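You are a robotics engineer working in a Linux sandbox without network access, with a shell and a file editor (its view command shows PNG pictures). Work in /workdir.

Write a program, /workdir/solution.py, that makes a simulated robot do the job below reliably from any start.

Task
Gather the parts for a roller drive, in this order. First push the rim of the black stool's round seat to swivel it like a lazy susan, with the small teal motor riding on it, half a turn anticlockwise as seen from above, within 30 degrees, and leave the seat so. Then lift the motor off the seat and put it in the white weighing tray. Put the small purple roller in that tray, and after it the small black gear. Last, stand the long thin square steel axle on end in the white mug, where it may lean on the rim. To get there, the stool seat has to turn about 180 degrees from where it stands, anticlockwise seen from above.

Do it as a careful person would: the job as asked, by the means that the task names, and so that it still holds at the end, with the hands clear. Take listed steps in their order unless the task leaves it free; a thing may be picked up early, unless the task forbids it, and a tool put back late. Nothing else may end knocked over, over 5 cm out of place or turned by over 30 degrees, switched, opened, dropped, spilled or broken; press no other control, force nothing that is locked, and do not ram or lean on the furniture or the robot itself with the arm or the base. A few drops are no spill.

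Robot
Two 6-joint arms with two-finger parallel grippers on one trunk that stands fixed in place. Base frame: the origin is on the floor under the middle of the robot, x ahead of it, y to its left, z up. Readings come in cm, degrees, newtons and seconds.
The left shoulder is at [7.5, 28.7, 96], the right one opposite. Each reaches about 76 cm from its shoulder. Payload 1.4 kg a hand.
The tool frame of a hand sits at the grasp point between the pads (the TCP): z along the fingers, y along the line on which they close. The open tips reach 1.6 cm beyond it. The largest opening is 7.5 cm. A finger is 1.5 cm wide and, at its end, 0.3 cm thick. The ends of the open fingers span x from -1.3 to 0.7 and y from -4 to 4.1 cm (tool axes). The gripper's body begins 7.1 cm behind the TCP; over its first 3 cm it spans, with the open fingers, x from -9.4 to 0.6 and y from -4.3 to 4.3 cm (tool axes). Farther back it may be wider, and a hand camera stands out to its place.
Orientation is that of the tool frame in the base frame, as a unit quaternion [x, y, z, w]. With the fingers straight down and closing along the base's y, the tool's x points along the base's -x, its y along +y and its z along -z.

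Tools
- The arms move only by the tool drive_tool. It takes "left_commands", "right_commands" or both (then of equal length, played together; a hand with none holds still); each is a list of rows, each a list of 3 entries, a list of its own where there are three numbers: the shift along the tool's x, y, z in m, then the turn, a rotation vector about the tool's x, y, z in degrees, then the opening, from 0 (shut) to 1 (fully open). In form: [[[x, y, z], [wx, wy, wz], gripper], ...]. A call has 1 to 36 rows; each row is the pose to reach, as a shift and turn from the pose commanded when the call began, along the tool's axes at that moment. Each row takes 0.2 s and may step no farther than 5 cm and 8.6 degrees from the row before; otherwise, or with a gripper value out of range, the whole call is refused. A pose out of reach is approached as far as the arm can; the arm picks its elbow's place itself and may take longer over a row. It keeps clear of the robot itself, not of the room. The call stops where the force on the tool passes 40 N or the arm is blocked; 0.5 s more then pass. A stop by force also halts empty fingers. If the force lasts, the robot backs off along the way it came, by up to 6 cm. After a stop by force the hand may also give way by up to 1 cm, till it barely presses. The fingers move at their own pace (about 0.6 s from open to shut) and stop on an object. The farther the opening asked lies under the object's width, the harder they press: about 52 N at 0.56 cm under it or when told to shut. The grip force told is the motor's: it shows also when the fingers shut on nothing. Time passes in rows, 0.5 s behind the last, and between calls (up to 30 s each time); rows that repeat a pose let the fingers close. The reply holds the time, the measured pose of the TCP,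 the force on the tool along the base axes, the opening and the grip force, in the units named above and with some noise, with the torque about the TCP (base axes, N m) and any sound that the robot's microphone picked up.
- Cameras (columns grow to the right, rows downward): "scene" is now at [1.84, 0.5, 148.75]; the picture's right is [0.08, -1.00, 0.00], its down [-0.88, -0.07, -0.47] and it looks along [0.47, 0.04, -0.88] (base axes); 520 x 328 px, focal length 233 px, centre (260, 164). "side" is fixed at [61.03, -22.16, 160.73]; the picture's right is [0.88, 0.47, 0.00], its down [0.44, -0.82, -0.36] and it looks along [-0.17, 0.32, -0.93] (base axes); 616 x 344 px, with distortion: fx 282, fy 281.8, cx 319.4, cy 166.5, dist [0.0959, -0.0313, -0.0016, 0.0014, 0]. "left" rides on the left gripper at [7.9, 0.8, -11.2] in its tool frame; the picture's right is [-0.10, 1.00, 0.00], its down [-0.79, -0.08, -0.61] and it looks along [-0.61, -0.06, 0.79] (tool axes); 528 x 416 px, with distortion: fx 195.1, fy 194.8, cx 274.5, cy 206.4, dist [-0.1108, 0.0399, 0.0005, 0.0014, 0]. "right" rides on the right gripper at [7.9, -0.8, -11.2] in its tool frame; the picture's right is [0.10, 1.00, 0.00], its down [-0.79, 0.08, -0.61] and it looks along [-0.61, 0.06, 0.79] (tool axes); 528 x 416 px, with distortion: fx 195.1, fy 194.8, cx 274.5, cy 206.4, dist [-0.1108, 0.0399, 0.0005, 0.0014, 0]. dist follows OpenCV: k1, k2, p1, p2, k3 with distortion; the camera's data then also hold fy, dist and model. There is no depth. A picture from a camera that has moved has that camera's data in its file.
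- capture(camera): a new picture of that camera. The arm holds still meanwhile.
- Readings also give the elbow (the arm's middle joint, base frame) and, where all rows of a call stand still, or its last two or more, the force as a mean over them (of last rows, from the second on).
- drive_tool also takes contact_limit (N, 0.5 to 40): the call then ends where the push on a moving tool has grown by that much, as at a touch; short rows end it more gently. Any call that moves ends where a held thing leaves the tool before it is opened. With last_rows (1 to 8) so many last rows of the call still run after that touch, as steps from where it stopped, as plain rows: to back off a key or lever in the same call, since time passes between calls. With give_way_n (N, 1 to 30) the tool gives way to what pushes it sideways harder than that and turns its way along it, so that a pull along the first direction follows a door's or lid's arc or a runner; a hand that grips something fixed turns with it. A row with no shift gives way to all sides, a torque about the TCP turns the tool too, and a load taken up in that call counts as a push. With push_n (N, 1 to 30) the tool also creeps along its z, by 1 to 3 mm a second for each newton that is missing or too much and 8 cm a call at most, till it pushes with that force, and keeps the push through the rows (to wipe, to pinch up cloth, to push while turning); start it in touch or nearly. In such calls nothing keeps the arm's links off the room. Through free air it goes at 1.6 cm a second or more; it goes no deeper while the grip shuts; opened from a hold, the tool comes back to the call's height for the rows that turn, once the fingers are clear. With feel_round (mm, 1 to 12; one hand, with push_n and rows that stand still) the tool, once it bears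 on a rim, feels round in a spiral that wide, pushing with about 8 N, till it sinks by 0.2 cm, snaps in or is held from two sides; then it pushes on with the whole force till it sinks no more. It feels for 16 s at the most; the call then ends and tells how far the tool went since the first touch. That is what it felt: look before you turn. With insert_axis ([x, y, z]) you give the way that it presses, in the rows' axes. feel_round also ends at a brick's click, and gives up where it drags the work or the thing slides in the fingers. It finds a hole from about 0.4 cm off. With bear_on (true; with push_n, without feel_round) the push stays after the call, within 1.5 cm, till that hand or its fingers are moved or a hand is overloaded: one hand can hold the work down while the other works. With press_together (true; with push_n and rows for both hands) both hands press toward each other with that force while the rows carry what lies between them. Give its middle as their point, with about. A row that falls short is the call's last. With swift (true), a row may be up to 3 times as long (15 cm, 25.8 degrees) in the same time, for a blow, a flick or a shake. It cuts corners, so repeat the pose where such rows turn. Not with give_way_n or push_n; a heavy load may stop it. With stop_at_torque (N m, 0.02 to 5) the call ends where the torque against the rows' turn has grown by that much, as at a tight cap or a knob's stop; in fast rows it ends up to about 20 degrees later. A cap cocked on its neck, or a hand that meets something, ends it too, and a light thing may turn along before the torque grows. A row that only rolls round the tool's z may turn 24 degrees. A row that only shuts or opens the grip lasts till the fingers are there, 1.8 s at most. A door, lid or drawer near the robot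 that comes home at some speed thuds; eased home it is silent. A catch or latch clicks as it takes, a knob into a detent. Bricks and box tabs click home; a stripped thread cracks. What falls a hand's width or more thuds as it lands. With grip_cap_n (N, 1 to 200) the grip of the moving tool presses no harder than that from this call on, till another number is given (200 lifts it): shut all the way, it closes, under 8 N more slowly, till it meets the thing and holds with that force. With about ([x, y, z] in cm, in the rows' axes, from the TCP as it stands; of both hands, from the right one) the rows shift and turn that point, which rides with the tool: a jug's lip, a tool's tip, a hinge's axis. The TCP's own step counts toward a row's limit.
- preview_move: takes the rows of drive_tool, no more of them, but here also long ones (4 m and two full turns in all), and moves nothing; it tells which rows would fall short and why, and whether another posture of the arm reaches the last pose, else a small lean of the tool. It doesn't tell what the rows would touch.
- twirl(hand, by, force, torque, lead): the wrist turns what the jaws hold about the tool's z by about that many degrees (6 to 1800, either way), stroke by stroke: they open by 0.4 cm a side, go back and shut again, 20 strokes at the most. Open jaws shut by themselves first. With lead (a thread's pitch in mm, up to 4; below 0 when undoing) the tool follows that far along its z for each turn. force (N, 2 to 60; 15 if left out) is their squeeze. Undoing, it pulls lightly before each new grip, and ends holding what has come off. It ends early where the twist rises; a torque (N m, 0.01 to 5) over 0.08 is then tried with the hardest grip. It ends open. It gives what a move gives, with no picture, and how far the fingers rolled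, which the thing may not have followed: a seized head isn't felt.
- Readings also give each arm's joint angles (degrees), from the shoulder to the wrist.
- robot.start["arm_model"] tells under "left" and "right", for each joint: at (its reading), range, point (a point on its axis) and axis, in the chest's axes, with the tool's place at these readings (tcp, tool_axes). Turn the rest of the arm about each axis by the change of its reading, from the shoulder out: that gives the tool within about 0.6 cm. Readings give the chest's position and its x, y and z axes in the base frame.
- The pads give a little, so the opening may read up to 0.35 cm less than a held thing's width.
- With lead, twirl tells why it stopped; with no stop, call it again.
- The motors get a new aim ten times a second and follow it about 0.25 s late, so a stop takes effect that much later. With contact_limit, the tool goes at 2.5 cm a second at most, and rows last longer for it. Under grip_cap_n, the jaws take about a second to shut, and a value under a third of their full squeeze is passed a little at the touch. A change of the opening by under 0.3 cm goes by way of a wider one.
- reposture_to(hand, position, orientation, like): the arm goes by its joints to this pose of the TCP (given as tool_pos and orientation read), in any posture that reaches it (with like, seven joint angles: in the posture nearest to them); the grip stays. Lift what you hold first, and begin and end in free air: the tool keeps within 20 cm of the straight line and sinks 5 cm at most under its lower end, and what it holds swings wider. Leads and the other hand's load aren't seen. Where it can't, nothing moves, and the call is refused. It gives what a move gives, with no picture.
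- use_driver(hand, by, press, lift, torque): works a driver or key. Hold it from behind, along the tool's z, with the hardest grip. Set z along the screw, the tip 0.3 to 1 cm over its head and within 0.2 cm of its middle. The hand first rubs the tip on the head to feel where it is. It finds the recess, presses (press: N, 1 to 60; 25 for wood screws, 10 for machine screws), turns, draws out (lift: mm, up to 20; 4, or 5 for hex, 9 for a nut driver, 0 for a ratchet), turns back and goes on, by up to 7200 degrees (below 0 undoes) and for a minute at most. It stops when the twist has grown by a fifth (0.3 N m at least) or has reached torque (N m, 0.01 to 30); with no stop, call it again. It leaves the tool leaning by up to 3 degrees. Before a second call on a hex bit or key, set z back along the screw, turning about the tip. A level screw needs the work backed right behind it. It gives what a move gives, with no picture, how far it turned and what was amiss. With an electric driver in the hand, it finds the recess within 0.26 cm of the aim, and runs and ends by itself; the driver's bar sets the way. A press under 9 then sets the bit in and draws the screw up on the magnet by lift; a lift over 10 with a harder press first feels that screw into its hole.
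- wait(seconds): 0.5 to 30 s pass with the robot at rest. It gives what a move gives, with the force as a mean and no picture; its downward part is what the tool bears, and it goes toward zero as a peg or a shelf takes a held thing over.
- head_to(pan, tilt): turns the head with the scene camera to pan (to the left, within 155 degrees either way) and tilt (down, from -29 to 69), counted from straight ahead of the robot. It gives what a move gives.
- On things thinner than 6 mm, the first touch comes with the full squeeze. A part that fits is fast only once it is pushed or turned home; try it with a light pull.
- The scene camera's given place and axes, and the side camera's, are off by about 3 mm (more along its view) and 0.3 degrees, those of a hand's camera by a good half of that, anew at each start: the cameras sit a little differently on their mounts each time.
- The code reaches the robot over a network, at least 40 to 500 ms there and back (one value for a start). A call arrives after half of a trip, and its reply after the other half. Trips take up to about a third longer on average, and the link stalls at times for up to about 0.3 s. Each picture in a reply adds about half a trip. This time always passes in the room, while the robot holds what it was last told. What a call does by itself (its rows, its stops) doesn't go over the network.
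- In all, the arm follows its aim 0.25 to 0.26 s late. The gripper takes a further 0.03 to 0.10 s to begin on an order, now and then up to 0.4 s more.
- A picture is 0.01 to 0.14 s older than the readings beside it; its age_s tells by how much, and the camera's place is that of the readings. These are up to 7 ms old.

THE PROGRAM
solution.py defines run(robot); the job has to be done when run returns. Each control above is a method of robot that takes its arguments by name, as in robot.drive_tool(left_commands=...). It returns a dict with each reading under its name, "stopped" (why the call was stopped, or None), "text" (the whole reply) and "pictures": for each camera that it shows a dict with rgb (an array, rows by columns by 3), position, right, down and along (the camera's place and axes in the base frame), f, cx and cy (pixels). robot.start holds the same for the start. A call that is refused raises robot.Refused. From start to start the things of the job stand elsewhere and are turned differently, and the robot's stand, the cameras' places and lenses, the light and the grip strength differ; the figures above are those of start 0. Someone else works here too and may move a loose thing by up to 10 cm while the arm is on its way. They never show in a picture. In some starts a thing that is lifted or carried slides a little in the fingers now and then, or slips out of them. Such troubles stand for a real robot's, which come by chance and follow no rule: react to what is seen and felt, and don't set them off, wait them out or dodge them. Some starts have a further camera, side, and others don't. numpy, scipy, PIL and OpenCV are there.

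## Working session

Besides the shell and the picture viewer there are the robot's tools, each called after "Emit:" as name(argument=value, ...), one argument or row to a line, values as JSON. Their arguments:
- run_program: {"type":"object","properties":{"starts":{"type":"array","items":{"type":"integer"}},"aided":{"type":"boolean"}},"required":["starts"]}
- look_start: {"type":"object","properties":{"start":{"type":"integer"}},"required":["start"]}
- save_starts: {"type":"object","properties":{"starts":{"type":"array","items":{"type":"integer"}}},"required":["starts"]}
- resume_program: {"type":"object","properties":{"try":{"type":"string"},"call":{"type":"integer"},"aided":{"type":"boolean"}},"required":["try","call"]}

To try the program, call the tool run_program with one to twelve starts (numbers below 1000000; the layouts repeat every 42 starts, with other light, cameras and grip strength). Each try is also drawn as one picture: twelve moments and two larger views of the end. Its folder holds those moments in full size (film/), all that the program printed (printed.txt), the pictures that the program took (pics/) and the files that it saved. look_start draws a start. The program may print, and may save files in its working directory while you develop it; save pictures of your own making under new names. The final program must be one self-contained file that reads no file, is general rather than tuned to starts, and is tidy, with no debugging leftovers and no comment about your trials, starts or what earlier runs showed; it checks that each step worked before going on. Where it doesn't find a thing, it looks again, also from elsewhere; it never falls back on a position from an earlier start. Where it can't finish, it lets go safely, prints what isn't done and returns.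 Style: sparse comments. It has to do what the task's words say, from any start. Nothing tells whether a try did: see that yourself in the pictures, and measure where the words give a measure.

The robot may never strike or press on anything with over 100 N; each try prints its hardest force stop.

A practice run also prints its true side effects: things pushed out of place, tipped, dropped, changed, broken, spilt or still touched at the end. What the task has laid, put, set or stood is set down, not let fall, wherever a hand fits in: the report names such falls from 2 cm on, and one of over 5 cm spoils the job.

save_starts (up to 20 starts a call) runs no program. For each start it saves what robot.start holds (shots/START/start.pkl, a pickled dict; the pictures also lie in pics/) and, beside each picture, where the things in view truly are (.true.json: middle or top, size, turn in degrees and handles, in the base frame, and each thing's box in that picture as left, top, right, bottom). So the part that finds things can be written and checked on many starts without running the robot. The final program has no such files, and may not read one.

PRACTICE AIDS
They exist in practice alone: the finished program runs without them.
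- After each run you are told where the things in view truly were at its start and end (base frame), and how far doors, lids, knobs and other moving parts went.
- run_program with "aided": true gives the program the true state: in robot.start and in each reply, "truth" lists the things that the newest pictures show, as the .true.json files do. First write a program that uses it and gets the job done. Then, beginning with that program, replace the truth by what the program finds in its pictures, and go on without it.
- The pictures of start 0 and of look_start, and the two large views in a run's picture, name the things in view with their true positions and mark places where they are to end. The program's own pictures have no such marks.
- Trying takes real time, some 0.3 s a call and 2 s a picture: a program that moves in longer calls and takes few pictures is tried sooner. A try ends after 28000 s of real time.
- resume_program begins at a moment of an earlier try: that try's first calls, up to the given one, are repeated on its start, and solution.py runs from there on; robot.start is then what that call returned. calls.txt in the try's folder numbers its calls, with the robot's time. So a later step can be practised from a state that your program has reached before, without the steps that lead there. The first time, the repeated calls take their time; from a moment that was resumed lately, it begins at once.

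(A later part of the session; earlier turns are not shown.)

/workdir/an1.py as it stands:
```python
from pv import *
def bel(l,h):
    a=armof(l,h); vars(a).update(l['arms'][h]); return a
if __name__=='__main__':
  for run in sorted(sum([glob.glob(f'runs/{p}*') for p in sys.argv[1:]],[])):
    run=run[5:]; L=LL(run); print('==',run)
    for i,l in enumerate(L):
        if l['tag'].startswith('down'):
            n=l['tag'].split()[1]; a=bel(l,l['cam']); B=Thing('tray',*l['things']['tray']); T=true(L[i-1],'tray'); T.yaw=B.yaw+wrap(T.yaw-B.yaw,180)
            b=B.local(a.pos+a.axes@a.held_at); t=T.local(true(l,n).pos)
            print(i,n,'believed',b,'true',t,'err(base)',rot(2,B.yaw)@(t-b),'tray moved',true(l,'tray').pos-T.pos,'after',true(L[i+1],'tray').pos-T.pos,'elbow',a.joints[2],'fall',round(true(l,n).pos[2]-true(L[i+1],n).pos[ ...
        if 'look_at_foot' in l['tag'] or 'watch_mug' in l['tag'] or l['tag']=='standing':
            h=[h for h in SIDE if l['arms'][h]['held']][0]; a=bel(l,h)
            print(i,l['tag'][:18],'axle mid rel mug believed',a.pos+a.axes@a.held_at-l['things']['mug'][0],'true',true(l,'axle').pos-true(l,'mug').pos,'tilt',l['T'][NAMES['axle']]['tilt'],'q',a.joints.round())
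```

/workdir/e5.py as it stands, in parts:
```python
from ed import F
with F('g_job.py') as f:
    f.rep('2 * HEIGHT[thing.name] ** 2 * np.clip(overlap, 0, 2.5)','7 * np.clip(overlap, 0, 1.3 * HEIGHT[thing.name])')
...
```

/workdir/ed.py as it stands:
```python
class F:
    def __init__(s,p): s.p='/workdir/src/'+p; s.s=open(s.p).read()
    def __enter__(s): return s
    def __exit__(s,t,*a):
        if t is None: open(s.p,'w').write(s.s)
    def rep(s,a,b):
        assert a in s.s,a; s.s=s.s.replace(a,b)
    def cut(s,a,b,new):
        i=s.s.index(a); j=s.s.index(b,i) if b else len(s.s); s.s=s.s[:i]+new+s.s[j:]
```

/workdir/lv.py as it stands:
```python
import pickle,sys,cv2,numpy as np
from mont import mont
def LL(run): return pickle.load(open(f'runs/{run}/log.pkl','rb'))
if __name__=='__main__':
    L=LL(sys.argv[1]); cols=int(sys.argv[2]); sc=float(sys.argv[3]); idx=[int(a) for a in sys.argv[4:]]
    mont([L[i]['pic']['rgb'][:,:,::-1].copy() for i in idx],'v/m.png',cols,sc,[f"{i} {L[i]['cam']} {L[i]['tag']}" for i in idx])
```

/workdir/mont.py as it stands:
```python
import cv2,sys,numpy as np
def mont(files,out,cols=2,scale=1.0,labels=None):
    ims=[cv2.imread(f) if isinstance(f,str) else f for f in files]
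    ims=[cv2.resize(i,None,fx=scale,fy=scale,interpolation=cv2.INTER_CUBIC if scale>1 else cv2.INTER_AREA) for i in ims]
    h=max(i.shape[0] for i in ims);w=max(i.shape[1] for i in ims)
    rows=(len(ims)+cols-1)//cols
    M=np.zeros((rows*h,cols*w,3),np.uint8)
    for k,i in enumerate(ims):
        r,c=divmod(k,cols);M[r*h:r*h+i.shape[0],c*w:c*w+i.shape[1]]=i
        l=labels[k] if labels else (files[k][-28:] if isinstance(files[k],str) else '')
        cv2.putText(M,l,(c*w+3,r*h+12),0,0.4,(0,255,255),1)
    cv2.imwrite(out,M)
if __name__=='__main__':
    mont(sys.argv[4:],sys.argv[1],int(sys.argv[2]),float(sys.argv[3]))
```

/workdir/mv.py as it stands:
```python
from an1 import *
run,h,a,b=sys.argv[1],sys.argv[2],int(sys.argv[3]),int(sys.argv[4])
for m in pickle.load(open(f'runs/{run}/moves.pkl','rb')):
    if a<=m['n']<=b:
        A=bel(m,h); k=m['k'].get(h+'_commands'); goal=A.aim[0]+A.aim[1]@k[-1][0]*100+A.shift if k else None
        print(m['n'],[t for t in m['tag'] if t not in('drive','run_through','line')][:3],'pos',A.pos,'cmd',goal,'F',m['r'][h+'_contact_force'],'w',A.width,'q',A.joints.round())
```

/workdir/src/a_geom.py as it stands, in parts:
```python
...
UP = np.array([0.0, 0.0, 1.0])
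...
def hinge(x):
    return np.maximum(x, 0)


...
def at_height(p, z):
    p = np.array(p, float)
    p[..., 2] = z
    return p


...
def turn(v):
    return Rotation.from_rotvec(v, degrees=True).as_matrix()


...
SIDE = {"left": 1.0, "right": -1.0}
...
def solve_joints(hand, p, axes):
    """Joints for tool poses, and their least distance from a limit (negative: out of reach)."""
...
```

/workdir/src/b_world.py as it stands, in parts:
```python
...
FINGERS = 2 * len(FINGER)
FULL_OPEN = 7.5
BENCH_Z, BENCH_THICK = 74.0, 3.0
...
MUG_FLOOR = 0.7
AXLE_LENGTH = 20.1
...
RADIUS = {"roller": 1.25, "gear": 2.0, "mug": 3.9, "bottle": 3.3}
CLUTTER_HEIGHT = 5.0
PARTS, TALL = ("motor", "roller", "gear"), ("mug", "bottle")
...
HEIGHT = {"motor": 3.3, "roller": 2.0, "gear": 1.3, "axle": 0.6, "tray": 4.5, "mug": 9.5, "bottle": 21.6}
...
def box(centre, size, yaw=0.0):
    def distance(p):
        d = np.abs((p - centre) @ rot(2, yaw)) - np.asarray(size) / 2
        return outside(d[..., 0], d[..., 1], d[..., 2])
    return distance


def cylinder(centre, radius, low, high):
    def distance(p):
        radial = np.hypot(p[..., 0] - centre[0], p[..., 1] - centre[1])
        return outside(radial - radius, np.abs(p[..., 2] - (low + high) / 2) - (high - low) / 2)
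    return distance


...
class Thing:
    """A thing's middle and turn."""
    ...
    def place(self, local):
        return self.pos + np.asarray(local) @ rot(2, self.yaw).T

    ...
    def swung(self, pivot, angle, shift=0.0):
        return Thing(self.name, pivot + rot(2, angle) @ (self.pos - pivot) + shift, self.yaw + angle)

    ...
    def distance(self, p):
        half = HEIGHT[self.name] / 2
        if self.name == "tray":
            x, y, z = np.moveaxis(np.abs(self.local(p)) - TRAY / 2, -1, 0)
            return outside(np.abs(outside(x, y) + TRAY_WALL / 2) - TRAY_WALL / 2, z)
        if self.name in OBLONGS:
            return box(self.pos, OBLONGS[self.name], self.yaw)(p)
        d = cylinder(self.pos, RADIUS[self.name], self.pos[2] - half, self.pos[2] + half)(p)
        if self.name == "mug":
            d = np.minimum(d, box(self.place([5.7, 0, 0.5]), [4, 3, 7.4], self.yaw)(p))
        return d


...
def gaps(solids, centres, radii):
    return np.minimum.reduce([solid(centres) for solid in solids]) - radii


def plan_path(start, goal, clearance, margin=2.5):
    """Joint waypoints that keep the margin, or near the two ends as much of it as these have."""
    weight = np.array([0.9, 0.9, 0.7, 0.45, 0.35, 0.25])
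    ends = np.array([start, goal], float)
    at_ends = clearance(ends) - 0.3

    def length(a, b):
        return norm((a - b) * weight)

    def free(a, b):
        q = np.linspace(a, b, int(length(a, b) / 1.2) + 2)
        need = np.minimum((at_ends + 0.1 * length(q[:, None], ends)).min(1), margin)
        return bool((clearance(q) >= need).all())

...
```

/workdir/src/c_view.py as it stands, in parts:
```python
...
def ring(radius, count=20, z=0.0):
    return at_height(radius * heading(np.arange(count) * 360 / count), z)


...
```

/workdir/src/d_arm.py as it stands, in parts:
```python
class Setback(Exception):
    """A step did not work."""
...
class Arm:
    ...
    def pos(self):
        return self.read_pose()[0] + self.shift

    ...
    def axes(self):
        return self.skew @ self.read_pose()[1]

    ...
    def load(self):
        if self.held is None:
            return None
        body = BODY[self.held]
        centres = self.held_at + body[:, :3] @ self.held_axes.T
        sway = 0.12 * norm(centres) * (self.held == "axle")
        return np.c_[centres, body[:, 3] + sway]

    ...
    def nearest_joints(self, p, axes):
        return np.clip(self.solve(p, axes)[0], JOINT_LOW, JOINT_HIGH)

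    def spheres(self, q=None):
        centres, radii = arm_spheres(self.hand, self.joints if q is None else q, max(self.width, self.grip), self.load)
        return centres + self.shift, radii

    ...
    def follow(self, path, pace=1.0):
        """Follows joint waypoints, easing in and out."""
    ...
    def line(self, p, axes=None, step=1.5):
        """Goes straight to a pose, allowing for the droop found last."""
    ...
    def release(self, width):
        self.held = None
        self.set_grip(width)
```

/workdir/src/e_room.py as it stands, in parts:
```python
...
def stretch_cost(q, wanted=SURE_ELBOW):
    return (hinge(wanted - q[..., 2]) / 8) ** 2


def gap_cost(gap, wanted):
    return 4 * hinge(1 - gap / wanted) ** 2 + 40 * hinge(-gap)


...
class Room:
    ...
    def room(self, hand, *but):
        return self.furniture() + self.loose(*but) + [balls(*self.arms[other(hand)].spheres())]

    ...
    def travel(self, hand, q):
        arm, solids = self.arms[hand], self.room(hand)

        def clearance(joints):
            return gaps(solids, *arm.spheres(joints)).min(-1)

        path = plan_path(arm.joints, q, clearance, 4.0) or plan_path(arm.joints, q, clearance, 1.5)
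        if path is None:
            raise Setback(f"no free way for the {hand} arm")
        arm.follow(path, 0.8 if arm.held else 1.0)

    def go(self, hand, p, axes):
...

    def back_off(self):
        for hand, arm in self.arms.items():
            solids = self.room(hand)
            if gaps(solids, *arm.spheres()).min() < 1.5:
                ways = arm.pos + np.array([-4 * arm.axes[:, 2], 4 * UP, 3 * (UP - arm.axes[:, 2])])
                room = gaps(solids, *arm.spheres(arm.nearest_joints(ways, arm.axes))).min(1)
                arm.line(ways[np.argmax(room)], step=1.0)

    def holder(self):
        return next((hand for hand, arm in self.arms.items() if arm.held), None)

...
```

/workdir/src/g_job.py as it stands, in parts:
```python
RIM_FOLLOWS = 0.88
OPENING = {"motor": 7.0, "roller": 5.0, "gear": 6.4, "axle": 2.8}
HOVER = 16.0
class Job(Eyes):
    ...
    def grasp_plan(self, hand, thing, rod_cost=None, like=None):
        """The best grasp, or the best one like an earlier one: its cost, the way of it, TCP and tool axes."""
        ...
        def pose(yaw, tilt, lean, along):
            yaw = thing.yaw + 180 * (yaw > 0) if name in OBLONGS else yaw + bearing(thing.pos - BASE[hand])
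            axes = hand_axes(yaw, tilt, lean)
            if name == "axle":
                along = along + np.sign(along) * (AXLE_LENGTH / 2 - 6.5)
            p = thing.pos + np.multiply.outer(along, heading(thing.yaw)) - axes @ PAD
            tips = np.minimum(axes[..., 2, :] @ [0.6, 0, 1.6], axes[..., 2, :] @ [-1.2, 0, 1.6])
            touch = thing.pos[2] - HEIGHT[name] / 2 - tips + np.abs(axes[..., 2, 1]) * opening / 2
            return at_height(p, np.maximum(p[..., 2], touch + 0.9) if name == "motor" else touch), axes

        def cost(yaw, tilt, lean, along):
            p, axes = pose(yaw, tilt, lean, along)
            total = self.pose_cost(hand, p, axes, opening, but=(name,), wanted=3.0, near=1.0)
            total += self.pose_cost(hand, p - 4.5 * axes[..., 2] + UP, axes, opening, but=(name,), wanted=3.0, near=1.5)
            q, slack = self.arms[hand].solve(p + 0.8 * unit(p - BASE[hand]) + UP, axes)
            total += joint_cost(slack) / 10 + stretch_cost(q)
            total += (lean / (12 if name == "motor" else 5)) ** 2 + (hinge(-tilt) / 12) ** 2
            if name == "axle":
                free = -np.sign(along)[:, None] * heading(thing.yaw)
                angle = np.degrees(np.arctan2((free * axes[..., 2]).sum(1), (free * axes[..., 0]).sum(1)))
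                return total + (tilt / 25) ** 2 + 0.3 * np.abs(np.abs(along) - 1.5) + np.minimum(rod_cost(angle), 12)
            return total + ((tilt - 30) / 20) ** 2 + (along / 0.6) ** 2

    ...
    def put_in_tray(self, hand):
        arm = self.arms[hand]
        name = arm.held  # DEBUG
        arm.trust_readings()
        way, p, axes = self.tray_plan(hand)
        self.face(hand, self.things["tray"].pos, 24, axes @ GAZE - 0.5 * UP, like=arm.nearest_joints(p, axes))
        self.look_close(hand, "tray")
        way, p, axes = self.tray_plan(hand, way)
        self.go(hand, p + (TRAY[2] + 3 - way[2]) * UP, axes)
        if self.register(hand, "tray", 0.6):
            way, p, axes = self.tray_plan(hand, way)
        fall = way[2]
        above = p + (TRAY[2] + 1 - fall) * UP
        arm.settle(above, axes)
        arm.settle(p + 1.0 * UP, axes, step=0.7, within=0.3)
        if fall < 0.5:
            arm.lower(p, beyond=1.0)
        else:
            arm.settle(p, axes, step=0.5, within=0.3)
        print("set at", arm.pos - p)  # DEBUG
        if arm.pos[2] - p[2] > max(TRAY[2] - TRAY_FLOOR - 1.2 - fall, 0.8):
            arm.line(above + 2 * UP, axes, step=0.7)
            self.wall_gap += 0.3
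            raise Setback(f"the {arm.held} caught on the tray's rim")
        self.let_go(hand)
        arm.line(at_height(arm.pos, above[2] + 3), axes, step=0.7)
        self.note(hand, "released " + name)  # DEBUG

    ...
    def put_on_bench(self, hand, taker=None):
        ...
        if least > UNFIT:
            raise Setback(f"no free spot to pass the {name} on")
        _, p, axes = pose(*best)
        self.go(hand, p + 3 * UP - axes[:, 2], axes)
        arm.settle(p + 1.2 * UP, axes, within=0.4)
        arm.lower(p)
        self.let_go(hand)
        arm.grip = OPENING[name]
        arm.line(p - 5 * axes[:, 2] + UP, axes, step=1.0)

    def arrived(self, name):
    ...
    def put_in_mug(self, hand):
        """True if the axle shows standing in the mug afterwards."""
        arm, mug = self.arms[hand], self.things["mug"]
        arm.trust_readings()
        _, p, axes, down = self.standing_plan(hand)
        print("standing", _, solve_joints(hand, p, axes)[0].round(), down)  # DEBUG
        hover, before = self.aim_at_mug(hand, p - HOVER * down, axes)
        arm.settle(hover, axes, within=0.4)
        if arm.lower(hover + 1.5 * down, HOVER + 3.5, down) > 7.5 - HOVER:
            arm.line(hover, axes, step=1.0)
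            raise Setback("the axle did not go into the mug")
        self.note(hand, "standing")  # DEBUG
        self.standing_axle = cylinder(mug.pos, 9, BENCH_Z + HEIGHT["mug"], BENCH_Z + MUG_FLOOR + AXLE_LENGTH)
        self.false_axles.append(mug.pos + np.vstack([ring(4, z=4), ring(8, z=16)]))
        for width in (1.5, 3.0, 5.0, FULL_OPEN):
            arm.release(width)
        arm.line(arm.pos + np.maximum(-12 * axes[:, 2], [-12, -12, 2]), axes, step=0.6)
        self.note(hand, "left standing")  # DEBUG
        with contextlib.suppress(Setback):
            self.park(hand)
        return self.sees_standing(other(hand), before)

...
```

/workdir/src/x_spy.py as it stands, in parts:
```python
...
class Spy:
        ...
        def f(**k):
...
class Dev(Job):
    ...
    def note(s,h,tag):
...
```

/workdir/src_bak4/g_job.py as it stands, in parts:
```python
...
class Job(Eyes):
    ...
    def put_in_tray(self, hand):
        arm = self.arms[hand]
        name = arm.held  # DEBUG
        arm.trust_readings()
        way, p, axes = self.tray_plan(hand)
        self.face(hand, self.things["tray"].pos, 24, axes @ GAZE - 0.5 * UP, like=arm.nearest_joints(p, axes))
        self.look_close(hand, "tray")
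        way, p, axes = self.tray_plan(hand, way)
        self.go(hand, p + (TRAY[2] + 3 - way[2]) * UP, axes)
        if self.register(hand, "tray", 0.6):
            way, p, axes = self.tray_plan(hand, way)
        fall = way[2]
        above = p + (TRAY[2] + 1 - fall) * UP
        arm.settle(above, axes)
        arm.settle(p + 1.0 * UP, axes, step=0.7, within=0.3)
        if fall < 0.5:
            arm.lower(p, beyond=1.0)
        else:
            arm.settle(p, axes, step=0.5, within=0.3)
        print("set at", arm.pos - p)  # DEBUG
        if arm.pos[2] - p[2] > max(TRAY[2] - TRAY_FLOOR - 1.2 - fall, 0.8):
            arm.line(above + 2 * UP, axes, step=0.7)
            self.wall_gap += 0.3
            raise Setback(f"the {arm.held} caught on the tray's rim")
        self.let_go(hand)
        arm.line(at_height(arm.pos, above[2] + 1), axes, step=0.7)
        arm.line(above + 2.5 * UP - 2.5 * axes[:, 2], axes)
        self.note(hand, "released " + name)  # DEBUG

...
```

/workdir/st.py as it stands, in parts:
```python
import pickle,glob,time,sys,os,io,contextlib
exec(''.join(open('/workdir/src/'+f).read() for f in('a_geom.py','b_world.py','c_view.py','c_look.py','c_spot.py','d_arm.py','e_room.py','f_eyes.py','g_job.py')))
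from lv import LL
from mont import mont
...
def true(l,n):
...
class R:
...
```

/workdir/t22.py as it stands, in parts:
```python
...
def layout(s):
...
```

```bash
cd /workdir && for s in 71 82; do echo == $s; grep -n "bottle\|Setback\|CUT\|SOUND\|^pick\|^handover\|^standing\|relay" runs/020_start$s/out.txt | cut -c1-160; done; python3 - <<'E'
from st import *
for s in (71,82):
    L=LL(f'020_start{s}'); o=None
    for i,l in enumerate(L):
        if 'water bottle' in l['fresh']:
            c=l['T']['water bottle']['centre']
            if c!=o: print(s,i,l['n'],l['tag'],c,'prev seen',last if o else None, l['things'].get('bottle')); o=c
            last=(i,l['n'],l['tag'])
    print('last',last)
E
```

```text
== 71
5:  spot bottle [55.94 34.82 84.8 ] err [-1.06 -0.18  0.2 ] 0 pic 1 call 6 
24:pick motor left cost 0.0 way [-174.56   29.91   -0.03   -0.  ] q [-55.  87.  75.  19.  30. -92.]
45:pick roller left cost 0.0 way [ 0.11 34.04  0.08  0.  ] q [-31.  69.  51.  26.   0.  -0.]
70:pick gear left cost 0.0 way [50.12 29.97 -0.    0.  ] q [-28.  50.  86.  25.  24. -51.]
96:pick axle right cost 12.8 way [-110.33   21.83    0.1    -1.51] q [11. 68. 51. 40. -4. 10.]
102:handover [ 59. -10.  85.  51. -13.  32.   1.  15.] 0.793301287779557
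110:standing 2.8708969841155632e-06 [ -7.  39. 105. -39. -12.   3.] [-0. -0. -1.]
138:  SOUND 282 heard: thud
139:  MOVED bottle [-2.2 11.2 -7.4] -79.0 call 283
== 82
5:  spot bottle [56.61 35.12 84.8 ] err [-0.39  0.12  0.2 ] 0 pic 1 call 6 
24:pick motor left cost 0.0 way [161.99  29.86   0.01   0.  ] q [-50.  88.  71.  14.  29. -75.]
45:pick roller left cost 0.2 way [ 1.   39.69  0.01  0.  ] q [-39.  71.  51.  19.   1.  -1.]
70:pick gear left cost 0.0 way [38.51 30.03 -0.    0.  ] q [-25.  46.  94.  16.  20. -39.]
97:pick axle right cost 12.8 way [-131.76   22.8     0.03   -1.51] q [11. 68. 51. 39. -4. 10.]
104:Setback: the axle slipped out of the right hand
106:pick axle right cost 12.6 way [-96.34  19.06   0.09  -1.5 ] q [11. 68. 50. 43. -3. 10.]
116:handover [ 57. -14.  86.  73. -16.   7.   1.  14.] 0.837410708400906
124:standing 6.278689365380298e-06 [ -4.  43.  97. -32. -37.  11.] [ 0. -0. -1.]
154:  SOUND 286 heard: thud, thud, thud, thud
71 0 4 snap survey [57.0, 35.0, 84.6] prev seen None None
71 57 283 snap register:mug sees_standing [54.8, 46.2, 77.2] prev seen (56, 281, 'left standing') (array([55.94, 34.82, 84.8 ]), 0.0)
last (58, 284, 'snap sees_standing put_in_mug')
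82 0 4 snap survey [57.0, 35.0, 84.6] prev seen None None
last (60, 285, 'left standing')
```

```bash
cd /workdir && cat > t35.py <<'E'
from an1 import *
run,h,n=sys.argv[1],sys.argv[2],int(sys.argv[3]); name=sys.argv[4]
M=pickle.load(open(f'runs/{run}/moves.pkl','rb')); L=LL(run); l=[x for x in L if x['n']<=n][-1]
t=true(l,name) if name!='bottle' else Thing('bottle',L[0]['T']['water bottle']['centre']); e=Thing(name,*l['things'][name])
for m in M:
    if n-2<=m['n']<=n:
        A=bel(m,h); print(m['n'],m['tag'][:5])
        for row in m['k'][h+'_commands'][::(1 if m['n']==n else 6)]:
            p=A.aim[0]+A.aim[1]@row[0]*100; r=A.aim[1]@turn(row[1]); q=solve_joints(h,p,r)[0]; c,ra=A.spheres(q)
            g=t.distance(c)-ra; i=g.argmin(); print('  ',p.round(),q.round(),'gap',g.min().round(1),(e.distance(c)-ra).min().round(1),'sphere',i-FINGERS,c[i].round(1))
E
python3 t35.py 020_start71 left 282 bottle; python3 t35.py 020_start82 left 286 bottle | tail -22; python3 lv.py 020_start71 2 1.3 54 56
```

```text
280 ['drive', 'run_through', 'line', 'put_in_mug', 'stand_axle']
   [68. 19. 91.] [ -7.  43.  94. -32. -12.   3.] gap 5.5 5.0 sphere 10 [54.  24.  99.4]
   [65. 20. 92.] [ -6.  36. 103. -34. -13.   3.] gap 4.3 4.5 sphere -20 [61.  26.9 94.4]
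   [62. 21. 94.] [ -5.  29. 112. -36. -14.   4.] gap 2.4 2.4 sphere -20 [57.9 28.  95.8]
   [59. 22. 95.] [ -4.  22. 120. -36. -15.   4.] gap 2.0 1.5 sphere -20 [54.8 29.1 97.1]
282 ['drive', 'run_through', 'follow', 'travel', 'park']
   [57. 24. 96.] [ -2.  17. 122. -34. -16.   4.] gap 2.3 1.7 sphere -22 [55.  29.3 97.2]
   [57. 25. 96.] [ -1.  16. 121. -30. -16.   4.] gap 1.7 1.4 sphere -24 [56.3 29.9 97. ]
   [57. 27. 97.] [  1.  15. 119. -24. -15.   3.] gap 1.1 1.0 sphere -28 [57.7 31.1 96.7]
   [57. 29. 97.] [  3.  14. 117. -18. -15.   3.] gap 0.7 0.6 sphere -34 [58.9 32.5 96.3]
   [56. 31. 98.] [  6.  12. 115. -12. -14.   2.] gap 1.2 1.0 sphere -34 [58.1 34.6 96.8]
   [56. 33. 99.] [  8.  11. 113.  -6. -14.   2.] gap 1.6 1.4 sphere -34 [57.  36.7 97.2]
   [54. 35. 99.] [ 10.   9. 112.  -1. -13.   2.] gap 2.0 1.8 sphere -34 [55.5 38.9 97.4]
   [53. 37. 99.] [ 13.   8. 110.   5. -12.   2.] gap 2.8 2.6 sphere -17 [54.  33.3 98.4]
   [ 51.  39. 100.] [ 15.   7. 109.  11. -11.   1.] gap 3.3 2.9 sphere -17 [52.6 35.2 98.7]
   [ 50.  41. 100.] [ 18.   5. 107.  17. -11.   1.] gap 4.6 3.9 sphere -17 [51.  37.  99.1]
   [ 48.  42. 100.] [ 20.   4. 106.  23. -10.   1.] gap 6.5 5.7 sphere -17 [49.2 38.6 99.5]
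   [ 46.  44. 101.] [ 23.   2. 105.  29.  -9.   1.] gap 8.7 7.9 sphere -17 [ 47.3  40.  100. ]
   [ 43.  45. 101.] [ 25.   1. 103.  34.  -8.   1.] gap 11.0 10.2 sphere -16 [ 46.2  41.7 101.4]
   [ 41.  46. 102.] [ 27.  -0. 102.  40.  -7.   0.] gap 13.3 12.5 sphere -16 [ 44.1  42.8 101.9]
   [ 39.  47. 103.] [ 30.  -2. 100.  46.  -7.   0.] gap 15.7 14.8 sphere -16 [ 41.8  43.7 102.4]
   [ 36.  47. 103.] [32. -3. 99. 52. -6.  0.] gap 18.1 17.3 sphere -16 [ 39.3  44.5 102.7]
   [ 33.  47. 104.] [35. -5. 98. 58. -5. -0.] gap 20.6 19.7 sphere -16 [ 36.7  45.  103.1]
   [ 31.  48. 104.] [38. -6. 97. 63. -4. -0.] gap 23.1 22.2 sphere -16 [ 34.1  45.2 103.6]
   [ 28.  47. 105.] [40. -7. 96. 69. -3. -0.] gap 25.5 24.6 sphere -16 [ 31.5  45.2 104.1]
   [ 25.  47. 106.] [43. -9. 95. 75. -2. -0.] gap 28.0 27.0 sphere -16 [ 28.8  45.  104.6]
   [ 23.  47. 106.] [ 44. -10.  94.  79.  -1.  -0.] gap 29.6 28.6 sphere -16 [ 27.1  44.7 105. ]
   [ 22.  46. 106.] [ 45. -10.  95.  80.  -0.   0.] gap 30.3 29.3 sphere -16 [ 26.1  44.6 104.7]
286 ['drive', 'run_through', 'follow', 'travel', 'park']
   [58. 24. 94.] [  6.  26. 113. -28. -46.  15.] gap -0.8 -1.0 sphere -20 [56.7 32.2 96. ]
   [58. 26. 95.] [  7.  25. 112. -24. -45.  14.] gap -0.5 -0.6 sphere -22 [57.8 31.9 95.9]
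   [58. 27. 96.] [  9.  23. 110. -18. -43.  13.] gap 0.3 0.1 sphere -26 [59.3 31.8 96. ]
   [58. 29. 97.] [ 11.  21. 107. -12. -42.  11.] gap 0.8 0.8 sphere -30 [59.8 32.7 96.5]
   [57. 31. 98.] [ 13.  19. 106.  -6. -39.  10.] gap 1.0 0.8 sphere -34 [59.9 34.2 96.6]
   [56. 34. 98.] [ 15.  17. 105.  -0. -37.  10.] gap 1.2 1.0 sphere -34 [58.5 36.7 96.8]
   [55. 36. 99.] [ 17.  15. 104.   5. -34.   9.] gap 1.7 1.4 sphere -34 [56.9 39.  97.1]
   [53. 38. 99.] [ 19.  13. 103.  11. -32.   8.] gap 3.5 3.3 sphere -17 [53.5 33.7 99.1]
   [ 52.  40. 100.] [ 21.  11. 102.  17. -29.   7.] gap 4.3 4.0 sphere -17 [52.  35.6 99.6]
   [ 50.  41. 100.] [ 24.   9. 101.  23. -26.   6.] gap 5.7 5.3 sphere -17 [ 50.4  37.4 100. ]
   [ 47.  43. 101.] [ 26.   7. 100.  29. -24.   6.] gap 7.7 7.3 sphere -17 [ 48.5  38.9 100.5]
   [ 45.  44. 101.] [ 28.   5.  99.  35. -21.   5.] gap 10.0 9.6 sphere -17 [ 46.4  40.3 101. ]
   [ 43.  45. 102.] [ 30.   3.  99.  41. -19.   4.] gap 12.4 11.9 sphere -16 [ 45.2  42.  102.4]
   [ 40.  46. 103.] [ 32.   1.  98.  47. -16.   3.] gap 14.8 14.4 sphere -16 [ 42.7  43.1 102.8]
   [ 37.  47. 103.] [ 34.  -1.  97.  53. -14.   3.] gap 17.4 16.9 sphere -16 [ 40.2  43.9 103.3]
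   [ 34.  47. 104.] [ 37.  -3.  96.  59. -11.   2.] gap 20.0 19.5 sphere -16 [ 37.5  44.5 103.8]
   [ 31.  47. 105.] [39. -5. 95. 65. -8.  1.] gap 22.6 22.2 sphere -16 [ 34.7  44.8 104.3]
   [ 28.  47. 105.] [41. -7. 94. 70. -6.  0.] gap 25.3 24.8 sphere -16 [ 31.9  44.9 104.9]
   [ 25.  47. 106.] [43. -9. 93. 76. -3. -1.] gap 28.0 27.5 sphere -16 [ 29.   44.7 105.4]
   [ 23.  46. 106.] [ 44. -10.  94.  79.  -1.  -0.] gap 29.5 29.1 sphere -16 [ 27.1  44.6 105.1]
   [ 22.  46. 106.] [ 45. -10.  95.  80.   0.  -0.] gap 30.3 29.8 sphere -16 [ 26.1  44.6 104.7]
```

View /workdir/v/m.png

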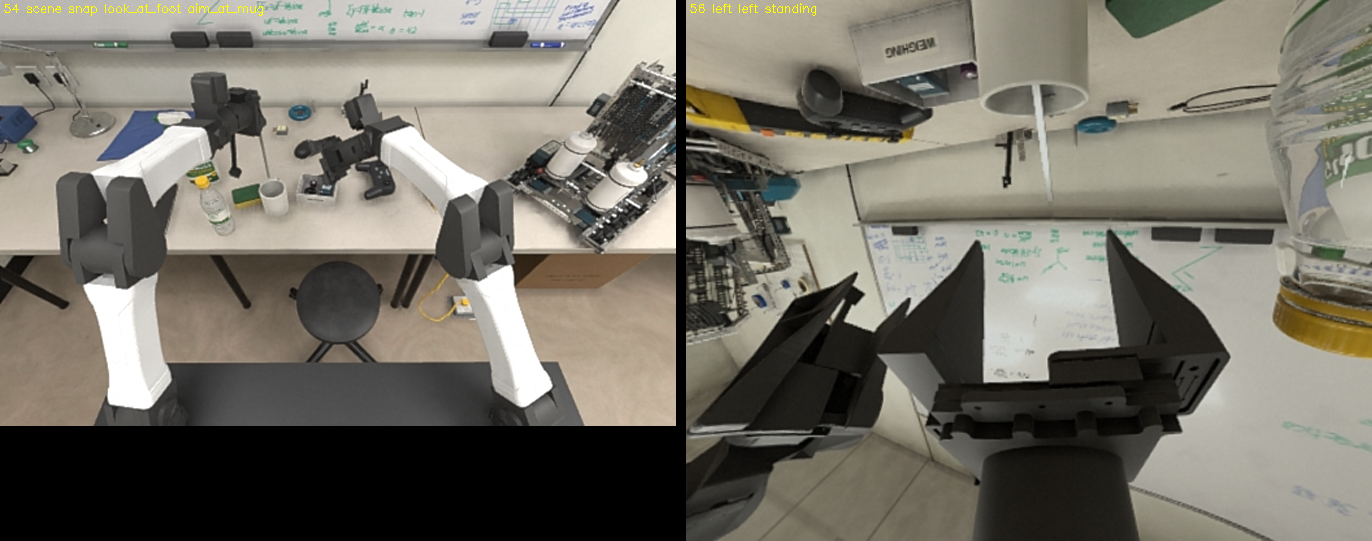

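```bash
cd /workdir && sed -n '/^pick motor/,/^tray plan motor/p' runs/020_start96/out.txt | cut -c1-150 | head -32; for s in 97 58; do echo == $s; grep -n -B3 -A2 "STOP" runs/020_start$s/out.txt | cut -c1-260; done; echo == 195; grep -n -B2 "MOVED\|Setback" runs/020_start195/out.txt | cut -c1-150
```

```text
pick motor left cost 4.4 way [-112.12   33.89   20.84   -0.07] q [-43.  99.  47.   3. -25.  69.]
  close motor left 0.68 shift [-0.5   0.54  0.12] skew [-2.2  0.   1.3]
  close motor left 0.67 shift [ 0.08 -0.11 -0.11] skew [0.1 0.4 0. ]
  MOVED motor [ 0.9 -0.9  0. ] 1.0 call 68
  gripped motor w 0.0 obj [47.2, -13.2, 51.1] tilt 0 in read tool [ 1.2  -1.13  2.44] held_at None call 68 pic 9
Setback: the fingers missed the motor
  spot motor [ 46.93 -13.47  51.15] err [-0.07 -0.27  0.05] -2 pic 10 call 73 
pick motor left cost 6.1 way [-122.64   35.31   24.73   -0.12] q [-43. 100.  46.  -1. -26.  71.]
  close motor left 0.69 shift [-0.16  0.47  0.11] skew [-1.5  0.8  0. ]
  close motor left 0.71 shift [-0.05  0.06 -0.04] skew [-0.6 -0.2 -0.3]
  MOVED motor [ 3.4 -2.   0. ] 0.0 call 83
  gripped motor w 0.0 obj [50.4, -15.2, 51.1] tilt 0 in read tool [2.01 1.21 3.41] held_at None call 83 pic 13
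Setback: the fingers missed the motor
  spot motor [ 50.36 -15.52  51.15] err [-0.04 -0.32  0.05] 1 pic 14 call 88 
pick motor right cost 2.4 way [141.72  42.74 -15.62   0.04] q [ 12.  85.  97. -39.  27. -54.]
  close motor right 0.75 shift [ 0.15 -0.14  1.18] skew [-0.2 -2.2  0.6]
  close motor right 0.73 shift [-0.14  0.06  0.02] skew [ 0.1 -0.3 -0.7]
  gripped motor w 3.92 obj [50.7, -15.0, 51.2] tilt 2 in read tool [-0.32  0.08  1.36] held_at None call 99 pic 17
  lifted motor w 3.83 obj [46.9, -18.2, 53.8] tilt 3 in read tool [-0.07  0.12  1.49] held_at [0.9  0.   1.75] call 102 pic 18
relay [  7.23   7.33 179.27] 2.0
    lower 0.2 at [0.21 0.12 0.97] moved -0.15 droop [0.8  0.5  1.54] F [0.2, 2.0, 0.2]
    lower 1.0 at [0.21 0.17 0.19] moved 0.78 droop [0.8  0.5  1.54] F [-1.4, -1.2, 0.8]
    lower 1.8 at [ 0.27  0.21 -0.37] moved 0.56 droop [0.8  0.5  1.54] F [-3.0, -1.5, 0.5]
    lower 2.6 at [ 0.57  0.44 -0.38] moved 0.01 droop [0.8  0.5  1.54] F [-2.8, -1.3, 1.3]
    lower 3.4 at [ 0.85  0.66 -0.4 ] moved 0.02 droop [0.8  0.5  1.54] F [-2.4, -3.0, 2.7]
  down motor w 3.83 obj [62.1, 3.7, 76.2] tilt 15 in read tool [0.52 0.95 0.77] held_at [0.9  0.   1.75] call 115 pic 19
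  spot motor [62.    3.62 75.65] err [-0.1  -0.28  0.05] 1 pic 20 call 120 
pick motor left cost 0.2 way [27.99 37.72 -0.24  0.02] q [-28.  69.  51.  26.  16. -22.]
  MOVED motor [ 7.5 -3.9  0. ] 1.0 call 123
  close motor left 0.86 shift [-7.56  3.09  0.17] skew [-1.8 -2.4  2.6]
  spot motor [69.54 -0.35 75.65] err [-0.06 -0.35  0.05] -3 pic 22 call 126 
Setback: the motor did not show where it was expected
== 97
38-  down motor w 3.76 obj [77.7, 7.4, 77.6] tilt 33 in read tool [ 3.78 -0.61  1.95] held_at [ 0.47 -0.    1.99] call 81 pic 14
39-  released motor w 4.58 obj [77.7, 7.5, 75.9] tilt 0 in read tool [13.64 -4.1   4.85] held_at None call 84 pic 15
40-  face left [ -24.39   35.09 -122.43   28.1 ] 2.2
41:  STOP 85 stopped in row 2 (left hand): the force on the tool passed its limit at 40 N (the readings are from after the stop); the commanded pose is now the measured one ['drive', 'run_through', 'follow', 'travel', 'go', 'face', 'look_into_tray:motor', 'loo
42-Setback: stopped in row 2 (left hand): the force on the tool passed its limit at 40 N (the readings are from after the stop); the commanded pose is now the measured one
43-  face left [ -24.39   35.09 -122.43   28.1 ] 2.2
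== 58
5-  spot bottle [57.08 35.02 84.8 ] err [0.08 0.02 0.2 ] 0 pic 1 call 6 
6-  spot roller [57.17  1.34 75.  ] err [0.27 0.14 0.  ] 0 pic 1 call 6 
7-  spot gear [55.46  7.84 74.65] err [-0.04  0.14  0.05] 0 pic 1 call 6 
8:  STOP 15 stopped in row 15 (left hand): the force on the tool passed its limit at 40 N (the readings are from after the stop); the commanded pose is now the measured one ['drive', 'run_through', 'stroke', 'turn_seat']
9-  left tw 0 107.5..165.0 touch 15.5 end 16.5 z 47.8 droop [-0.61 -0.   -0.31] F [-2.7, 10.0, 10.4] [-0.6, -0.7, -0.8]
10-  spot motor [46.55 -4.87 51.15] err [-0.15  0.23  0.05] 0 pic 2 call 17 
== 195
25-  close tray left 0.35 shift [-0.27 -0.65  0.11] skew [ 1.9 -1.8 -0. ]
26-  spot tray [77.26  5.64 76.25] err [ 0.76 -0.26  0.05] 0 pic 11 call 57 
27:Setback: the tray did not show where it was expected
--
80-tray plan gear cost 74.6 [  3.66   2.     3.21  24.91  33.03 -24.32] q [-27.  79.  43.  -6.  36. -28.]
81-set at [-0.09  0.   -0.07]
82:  MOVED roller [-0.2  0.1 -2.4] -41.0 call 156
83:  MOVED mug [-0.3   0.83  0.  ] 1.0 call 156
84-  down gear w 3.81 obj [72.2, 5.4, 79.0] tilt 45 in read tool [ 0.5  -0.44  0.27] held_at [0.07 0.   1.18] call 156 pic 34
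85:  MOVED roller [-0.1  0.9  0. ] -1.0 call 159
86:  MOVED mug [-0.2   0.63  0.  ] 1.0 call 159
--
100-    lower 0.2 at [0.13 0.02 0.76] moved 0.36 droop [-0.19 -0.21 -0.85] F [-2.2, -0.2, 4.8]
101-    lower 1.0 at [0.15 0.01 0.71] moved 0.05 droop [-0.19 -0.21 -0.85] F [-2.3, 0.3, 7.9]
102:  MOVED axle [0.3 0.8 0. ] 1.0 call 181
--
115-  close mug right 0.77 shift [ 1.02 -0.41 -1.1 ] skew [-2.9  0.8 -1.9]
116-  close mug right 0.75 shift [-0.04 -0.09  0.04] skew [ 0.1  0.1 -0.2]
117:Setback: the mug has moved
```

```bash
cd /workdir && python3 mv.py 020_start97 left 79 87 | cut -c1-200; python3 - <<'E'
from an1 import *
for m in pickle.load(open('runs/020_start97/moves.pkl','rb')):
    if m['n']==85:
        A=bel(m,'left')
        for row in m['k']['left_commands'][:6]: print(solve_joints('left',A.aim[0]+A.aim[1]@row[0]*100,A.aim[1]@turn(row[1]))[0].round())
E
sed -n 20,95p runs/020_start195/out.txt | grep -v "lower\|face\|in tray" | cut -c1-150
```

```text
79 ['lower', 'put_in_tray:motor', 'gather:motor'] pos [76.1   7.72 79.26] cmd [76.75  7.65 80.61] F [-2.8, 0.8, -0.1] w 3.76 q [-19.  84.  30.  -4.  -1.  20.]
80 ['lower', 'put_in_tray:motor', 'gather:motor'] pos [76.39  7.7  78.96] cmd [76.75  7.65 79.81] F [9.7, -3.7, -2.2] w 3.76 q [-19.  86.  28.  -4.  -1.  20.]
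82 ['set_grip', 'release', 'let_go:motor'] pos [76.57  7.62 79.39] cmd [76.75  7.65 79.81] F [5.6, -2.1, -0.5] w 4.58 q [-19.  86.  28.  -5.  -1.  20.]
83 ['put_in_tray:motor', 'gather:motor'] pos [76.46  7.64 88.07] cmd [76.46  7.65 87.75] F [-15.9, 6.0, -0.1] w 4.58 q [-19.  76.  29.   2.  -1.  20.]
85 ['follow', 'travel', 'go'] pos [76.06  7.69 85.88] cmd [68.22 11.57 88.85] F [13.6, -5.4, -2.5] w 4.98 q [-19.  78.  28.   4.  -1.  20.]
86 ['follow', 'travel', 'go'] pos [68.24 12.32 88.92] cmd [68.11 12.45 88.76] F [4.0, -1.0, -2.0] w 4.98 q [ -11.   55.   56.   27.   -8. -106.]
87 ['follow', 'travel', 'go'] pos [67.91 13.01 89.15] cmd [67.93 13.11 88.89] F [13.6, -2.4, 0.6] w 4.98 q [ -10.   53.   58.   28.   -8. -111.]
[-19.  76.  28.   3.  -1.  19.]
[-19.  76.  29.   4.  -2.  15.]
[-19.  75.  30.   5.  -3.   9.]
[-19.  73.  31.   6.  -4.   4.]
[-19.  72.  33.   7.  -5.  -2.]
[-19.  71.  34.   8.  -6.  -7.]
  close motor left 0.73 shift [-0.12 -0.01 -0.07] skew [-0.9 -0.6 -1.3]
  gripped motor w 3.76 obj [46.0, 0.6, 51.2] tilt 3 in read tool [ 0.13 -0.25  1.45] held_at None call 49 pic 8
  lifted motor w 3.76 obj [44.1, 0.4, 55.2] tilt 2 in read tool [-0.15 -0.23  1.65] held_at [0.01 0.   1.73] call 52 pic 9
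tray plan motor cost 61.0 [ 1.7   1.41  2.47 25.98 13.81  0.36  4.31 -2.3   1.97 -3.15] q [-24.  83.  30.   3.  18.  -2.]
  close tray left 0.35 shift [-0.27 -0.65  0.11] skew [ 1.9 -1.8 -0. ]
  spot tray [77.26  5.64 76.25] err [ 0.76 -0.26  0.05] 0 pic 11 call 57 
Setback: the tray did not show where it was expected
tray plan motor cost 58.7 [ 1.89  1.63  2.36 27.19 11.57 -1.46  4.8  -1.17  2.11 -2.33] q [-24.  82.  32.   4.  15.  -3.]
  close tray left 0.51 shift [ 0.8  -0.37 -0.41] skew [ 1.9 -0.6  0.7]
tray plan motor cost 53.4 [ 1.67  1.27  2.43 27.35 11.43 -6.12  4.66 -1.19  1.89 -2.55] q [-22.  77.  41.  -0.  12.  -9.]
  close tray left 0.34 shift [-0.88 -0.38  0.33] skew [0.2 0.6 0.4]
tray plan motor cost 54.1 [ 1.87  1.55  1.97 26.65 13.55  1.88  4.32 -1.89  1.7  -2.86] q [-23.  80.  37.  -1.  14.  -1.]
set at [ 0.05 -0.    0.2 ]
  down motor w 3.7 obj [74.7, 5.2, 79.5] tilt 34 in read tool [ 0.31 -0.4   1.57] held_at [0.01 0.   1.73] call 73 pic 14
  released motor w 4.51 obj [75.5, 5.4, 75.9] tilt 0 in read tool [ 8.24 -0.95  6.16] held_at None call 76 pic 15
  close tray left 0.75 shift [0.84 0.06 0.3 ] skew [ 1.7 -0.9  0.5]
  tray has motor err [-0.09  0.04  0.  ] true local [ 0.77  0.81 -0.3 ] tilt 0
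  spot roller [61.68 -0.32 75.  ] err [ 0.68 -0.12  0.  ] 0 pic 17 call 81 
pick roller left cost 0.3 way [16.98 40.28  0.08  0.  ] q [-31.  71.  50.  20.  13. -15.]
  close roller left 0.98 shift [ 0.53 -0.36 -0.31] skew [ 1.8 -1.7  1.9]
  close roller left 0.97 shift [-0.29 -0.2   0.03] skew [-0.6 -0.6 -0.2]
  gripped roller w 2.33 obj [61.1, -0.7, 75.0] tilt 1 in read tool [ 0.34 -0.59  0.53] held_at None call 94 pic 20
  lifted roller w 2.33 obj [57.7, 1.1, 79.1] tilt 3 in read tool [ 0.44 -0.21  0.66] held_at [0.25 0.   0.6 ] call 97 pic 21
tray plan roller cost 55.0 [  4.34   2.84   3.74  26.16  35.47 -29.02   2.74  -2.74] q [-29.  86.  29.   4.  42. -34.]
  close tray left 0.46 shift [-0.49 -0.6   0.79] skew [ 1.8 -0.2  0.2]
tray plan roller cost 54.6 [  4.3    2.79   3.79  26.03  36.07 -31.8    2.39  -2.75] q [-28.  86.  30.   3.  41. -38.]
  close tray left 0.47 shift [ 0.46 -0.49 -0.81] skew [-0.4 -0.1 -0.3]
tray plan roller cost 54.5 [  4.3    2.78   3.8   25.53  35.99 -30.26   2.32  -2.75] q [-28.  82.  37.  -0.  41. -36.]
set at [0.08 0.09 0.26]
  down roller w 2.33 obj [71.8, 5.1, 79.6] tilt 33 in read tool [ 0.57 -0.38 -0.15] held_at [0.25 0.   0.6 ] call 112 pic 24
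  released roller w 3.12 obj [71.3, 4.6, 78.0] tilt 55 in read tool [5.28 0.63 1.36] held_at None call 115 pic 25
  close tray left 0.73 shift [0.84 0.12 0.27] skew [ 1.5 -1.  -1.9]
  tray has motor err [-0.09  0.11  0.  ] true local [ 0.77  0.81 -0.3 ] tilt 0
  tray has roller err [ 0.78 -0.58 -2.75] true local [4.44 3.   1.8 ] tilt 55
  spot gear [57.64 20.47 74.65] err [0.54 0.07 0.05] 0 pic 27 call 121 
pick gear left cost 0.0 way [-58.42  28.3    0.35   0.  ] q [ -6.  60.  65.  40. -25.  60.]
  close gear left 0.98 shift [ 0.43  0.27 -0.4 ] skew [ 1.9 -0.4  0.1]
  close gear left 0.97 shift [-0.01 -0.07 -0.03] skew [-0.2 -0.6  0.3]
  gripped gear w 3.81 obj [56.9, 20.2, 74.6] tilt 0 in read tool [ 0.23 -0.07  1.3 ] held_at None call 140 pic 30
  lifted gear w 3.81 obj [56.3, 22.2, 79.5] tilt 1 in read tool [ 0.23 -0.14  1.43] held_at [0.07 0.   1.18] call 143 pic 31
tray plan gear cost 75.1 [  3.65   2.     3.19  24.32  33.13 -22.51] q [-28.  86.  29.   2.  40. -27.]
  close tray left 0.49 shift [ 0.49 -0.69  0.25] skew [ 1.7 -1.2  1.6]
tray plan gear cost 74.6 [  3.67   2.     3.22  25.11  33.06 -24.81] q [-27.  80.  40.  -2.  37. -30.]
  close tray left 0.50 shift [-0.31 -0.55 -0.24] skew [-0.1  0.9  0.8]
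tray plan gear cost 74.6 [  3.66   2.     3.21  24.91  33.03 -24.32] q [-27.  79.  43.  -6.  36. -28.]
set at [-0.09  0.   -0.07]
  MOVED roller [-0.2  0.1 -2.4] -41.0 call 156
  MOVED mug [-0.3   0.83  0.  ] 1.0 call 156
  down gear w 3.81 obj [72.2, 5.4, 79.0] tilt 45 in read tool [ 0.5  -0.44  0.27] held_at [0.07 0.   1.18] call 156 pic 34
  MOVED roller [-0.1  0.9  0. ] -1.0 call 159
  MOVED mug [-0.2   0.63  0.  ] 1.0 call 159
  released gear w 4.6 obj [72.7, 5.6, 78.2] tilt 0 in read tool [4.7  0.5  2.78] held_at None call 159 pic 35
  close tray left 0.76 shift [ 0.95 -0.77  0.09] skew [ 1.4 -1.5  1.6]
  tray has motor err [ 0.59 -0.2   0.  ] true local [ 0.66  0.79 -0.3 ] tilt 0
  tray has roller err [-0.2  -0.36 -0.35] true local [ 4.77  2.37 -0.6 ] tilt 90
  tray has gear err [ 1.38 -1.5  -3.3 ] true local [3.18 1.76 2.  ] tilt 0
```

```bash
cd /workdir && python3 - <<'E'
from ed import F
with F('b_world.py') as f:
    f.rep('''            d = np.minimum(d, box(self.place([5.7, 0, 0.5]), [4, 3, 7.4], self.yaw)(p))
        return d
''','''            d = np.minimum(d, box(self.place([5.7, 0, 0.5]), [4, 3, 7.4], self.yaw)(p))
        return d - BOTTLE_BERTH * (self.name == "bottle")
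''')
    f.rep("CLUTTER_HEIGHT = 5.0","CLUTTER_HEIGHT, BOTTLE_BERTH = 5.0, 1.5")
    f.rep("def plan_path(start, goal, clearance, margin=2.5):","def plan_path(start, goal, clearance, margin, gain):")
    f.rep('''"""Joint waypoints that keep the margin, or near the two ends as much of it as these have."""''','''"""Joint waypoints that keep the margin, or from an end that has less, gain so much on it with each cm."""''')
    f.rep("at_ends + 0.1 * length","at_ends + gain * length")
with F('e_room.py') as f:
    f.rep('''        path = plan_path(arm.joints, q, clearance, 4.0) or plan_path(arm.joints, q, clearance, 1.5)
        if path is None:
            raise Setback(f"no free way for the {hand} arm")
        arm.follow(path, 0.8 if arm.held else 1.0)
''','''        for margin, gain in ((4.5, 0.3), (4.0, 0.1), (1.5, 0.1)):
            path = plan_path(arm.joints, q, clearance, margin, gain)
            if path:
                return arm.follow(path, 0.8 if arm.held else 1.0)
            print("  NO PATH", margin, gain, clearance(np.array([arm.joints, q])))  # DEBUG
        raise Setback(f"no free way for the {hand} arm")
''')
    f.cut("    def back_off","    def holder",'''    def withdraw(self, hand, backs, rises, step=1.0):
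        """Moves the hand straight back and up, by those of the distances that leave it most room."""
        arm = self.arms[hand]
        offsets = np.outer(rises, UP) - np.outer(backs, arm.axes[:, 2])
        q = arm.nearest_joints(arm.pos + np.multiply.outer([0.4, 0.7, 1], offsets), arm.axes)
        costs = gap_cost(gaps(self.room(hand), *arm.spheres(q)).min(-1), 5.0).sum(0) + stretch_cost(q[-1]) / 2
        print("  withdraw", costs)  # DEBUG
        arm.line(arm.pos + offsets[np.argmin(costs)], step=step)

    def back_off(self):
        for hand, arm in self.arms.items():
            if gaps(self.room(hand), *arm.spheres()).min() < 1.5:
                self.withdraw(hand, [4, 0, 3], [0, 4, 3])

''')
with F('g_job.py') as f:
    f.rep('''        arm.line(at_height(arm.pos, above[2] + 3), axes, step=0.7)
''','''        arm.line(at_height(arm.pos, above[2] + 1), axes, step=0.7)
        self.withdraw(hand, [2.5, 1.5, 0], [1.5, 3, 2])
''')
    f.rep('''        arm.line(p - 5 * axes[:, 2] + UP, axes, step=1.0)
''','''        self.withdraw(hand, [5, 2], [1, 4])
''')
    f.cut('''        self.standing_axle = cylinder''','''        self.note(hand, "left standing")''','''        self.false_axles.append(mug.pos + np.vstack([ring(4, z=4), ring(8, z=16)]))
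        arm.shift = -hinge(arm.pos[2] - p[2]) * UP
        with contextlib.suppress(Setback):
            for width in (1.5, 3.0, 5.0, FULL_OPEN):
                arm.release(width)
            self.withdraw(hand, [12] * 4, hinge(12 * axes[2, 2] + np.array([2, 6, 10, 14])), step=0.6)
        self.standing_axle = cylinder(mug.pos, 9, BENCH_Z + HEIGHT["mug"], BENCH_Z + MUG_FLOOR + AXLE_LENGTH)
''')
    f.rep('"motor": 7.0','"motor": 6.5')
    f.rep("touch + 0.9","touch + 0.4")
    f.rep("total += (lean / (12 if name == \"motor\" else 5)) ** 2 + (hinge(-tilt) / 12) ** 2","total += (lean / (12 if name == \"motor\" else 5)) ** 2 + (hinge(np.abs(lean) - 15) / 3) ** 2 + (hinge(-tilt) / 12) ** 2")
E
cat > t36.py <<'E'
from t22 import *
for s in map(int,sys.argv[1:]):
    out=f'{s:2d}'
    for a in (172,188):
        j=layout(s); m=j.things['motor']=j.things['motor'].swung(j.seat,a)
        G={h:j.grasp_plan(h,m) for h in SIDE}
        out+=' | '+'  '.join(f"{h[0]} {G[h][0]:5.1f} t{G[h][1][1]:3.0f} l{G[h][1][2]:3.0f}" for h in SIDE)
    if min(G[h][0] for h in SIDE)>0.7 or G['left'][0]>1.5: print(out,flush=True)
E
(python3 t36.py $(seq 0 20) > v/a.txt &  python3 t36.py $(seq 21 41) > v/b.txt; wait); cat v/a.txt v/b.txt
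```

```text
 0 | l   3.9 t 55 l 15  r  12.9 t 10 l-21 | l   0.8 t 44 l  6  r   5.6 t 19 l 18
 4 | l   3.0 t 42 l -9  r   0.5 t 42 l  1 | l   4.7 t 44 l-15  r   0.9 t 46 l -0
12 | l   7.4 t 33 l 19  r   0.1 t 33 l -2 | l   7.9 t 42 l 18  r   1.4 t 34 l-13
13 | l   5.5 t 27 l 18  r   4.3 t 19 l-17 | l   1.5 t 41 l 12  r   3.8 t 14 l-16
14 | l 524.6 t 16 l 35  r   0.0 t 30 l -0 | l 501.2 t 32 l 35  r   0.0 t 29 l -2
20 | l  62.9 t 20 l 35  r   0.0 t 33 l -1 | l 482.6 t 29 l 35  r   1.3 t 44 l-10
25 | l   5.7 t 18 l-18  r   0.6 t 43 l -5 | l  13.9 t  9 l 22  r   3.0 t 51 l-15
28 | l   0.9 t 19 l  9  r   0.0 t 31 l -1 | l   2.0 t 21 l 15  r   1.4 t 34 l-13
34 | l 1235.3 t 14 l 35  r   1.5 t 36 l-13 | l 1097.2 t 29 l 35  r   2.2 t 23 l-15
35 | l   2.1 t 39 l 15  r   3.8 t 10 l-16 | l   0.8 t 42 l  7  r   2.9 t 19 l 15
36 | l   2.9 t 35 l-15  r   0.6 t 43 l -2 | l   6.4 t 32 l-19  r   1.2 t 46 l -5
39 | l  39.1 t 30 l 30  r   0.0 t 30 l  0 | l  73.3 t 45 l 27  r   0.3 t 23 l -4
```

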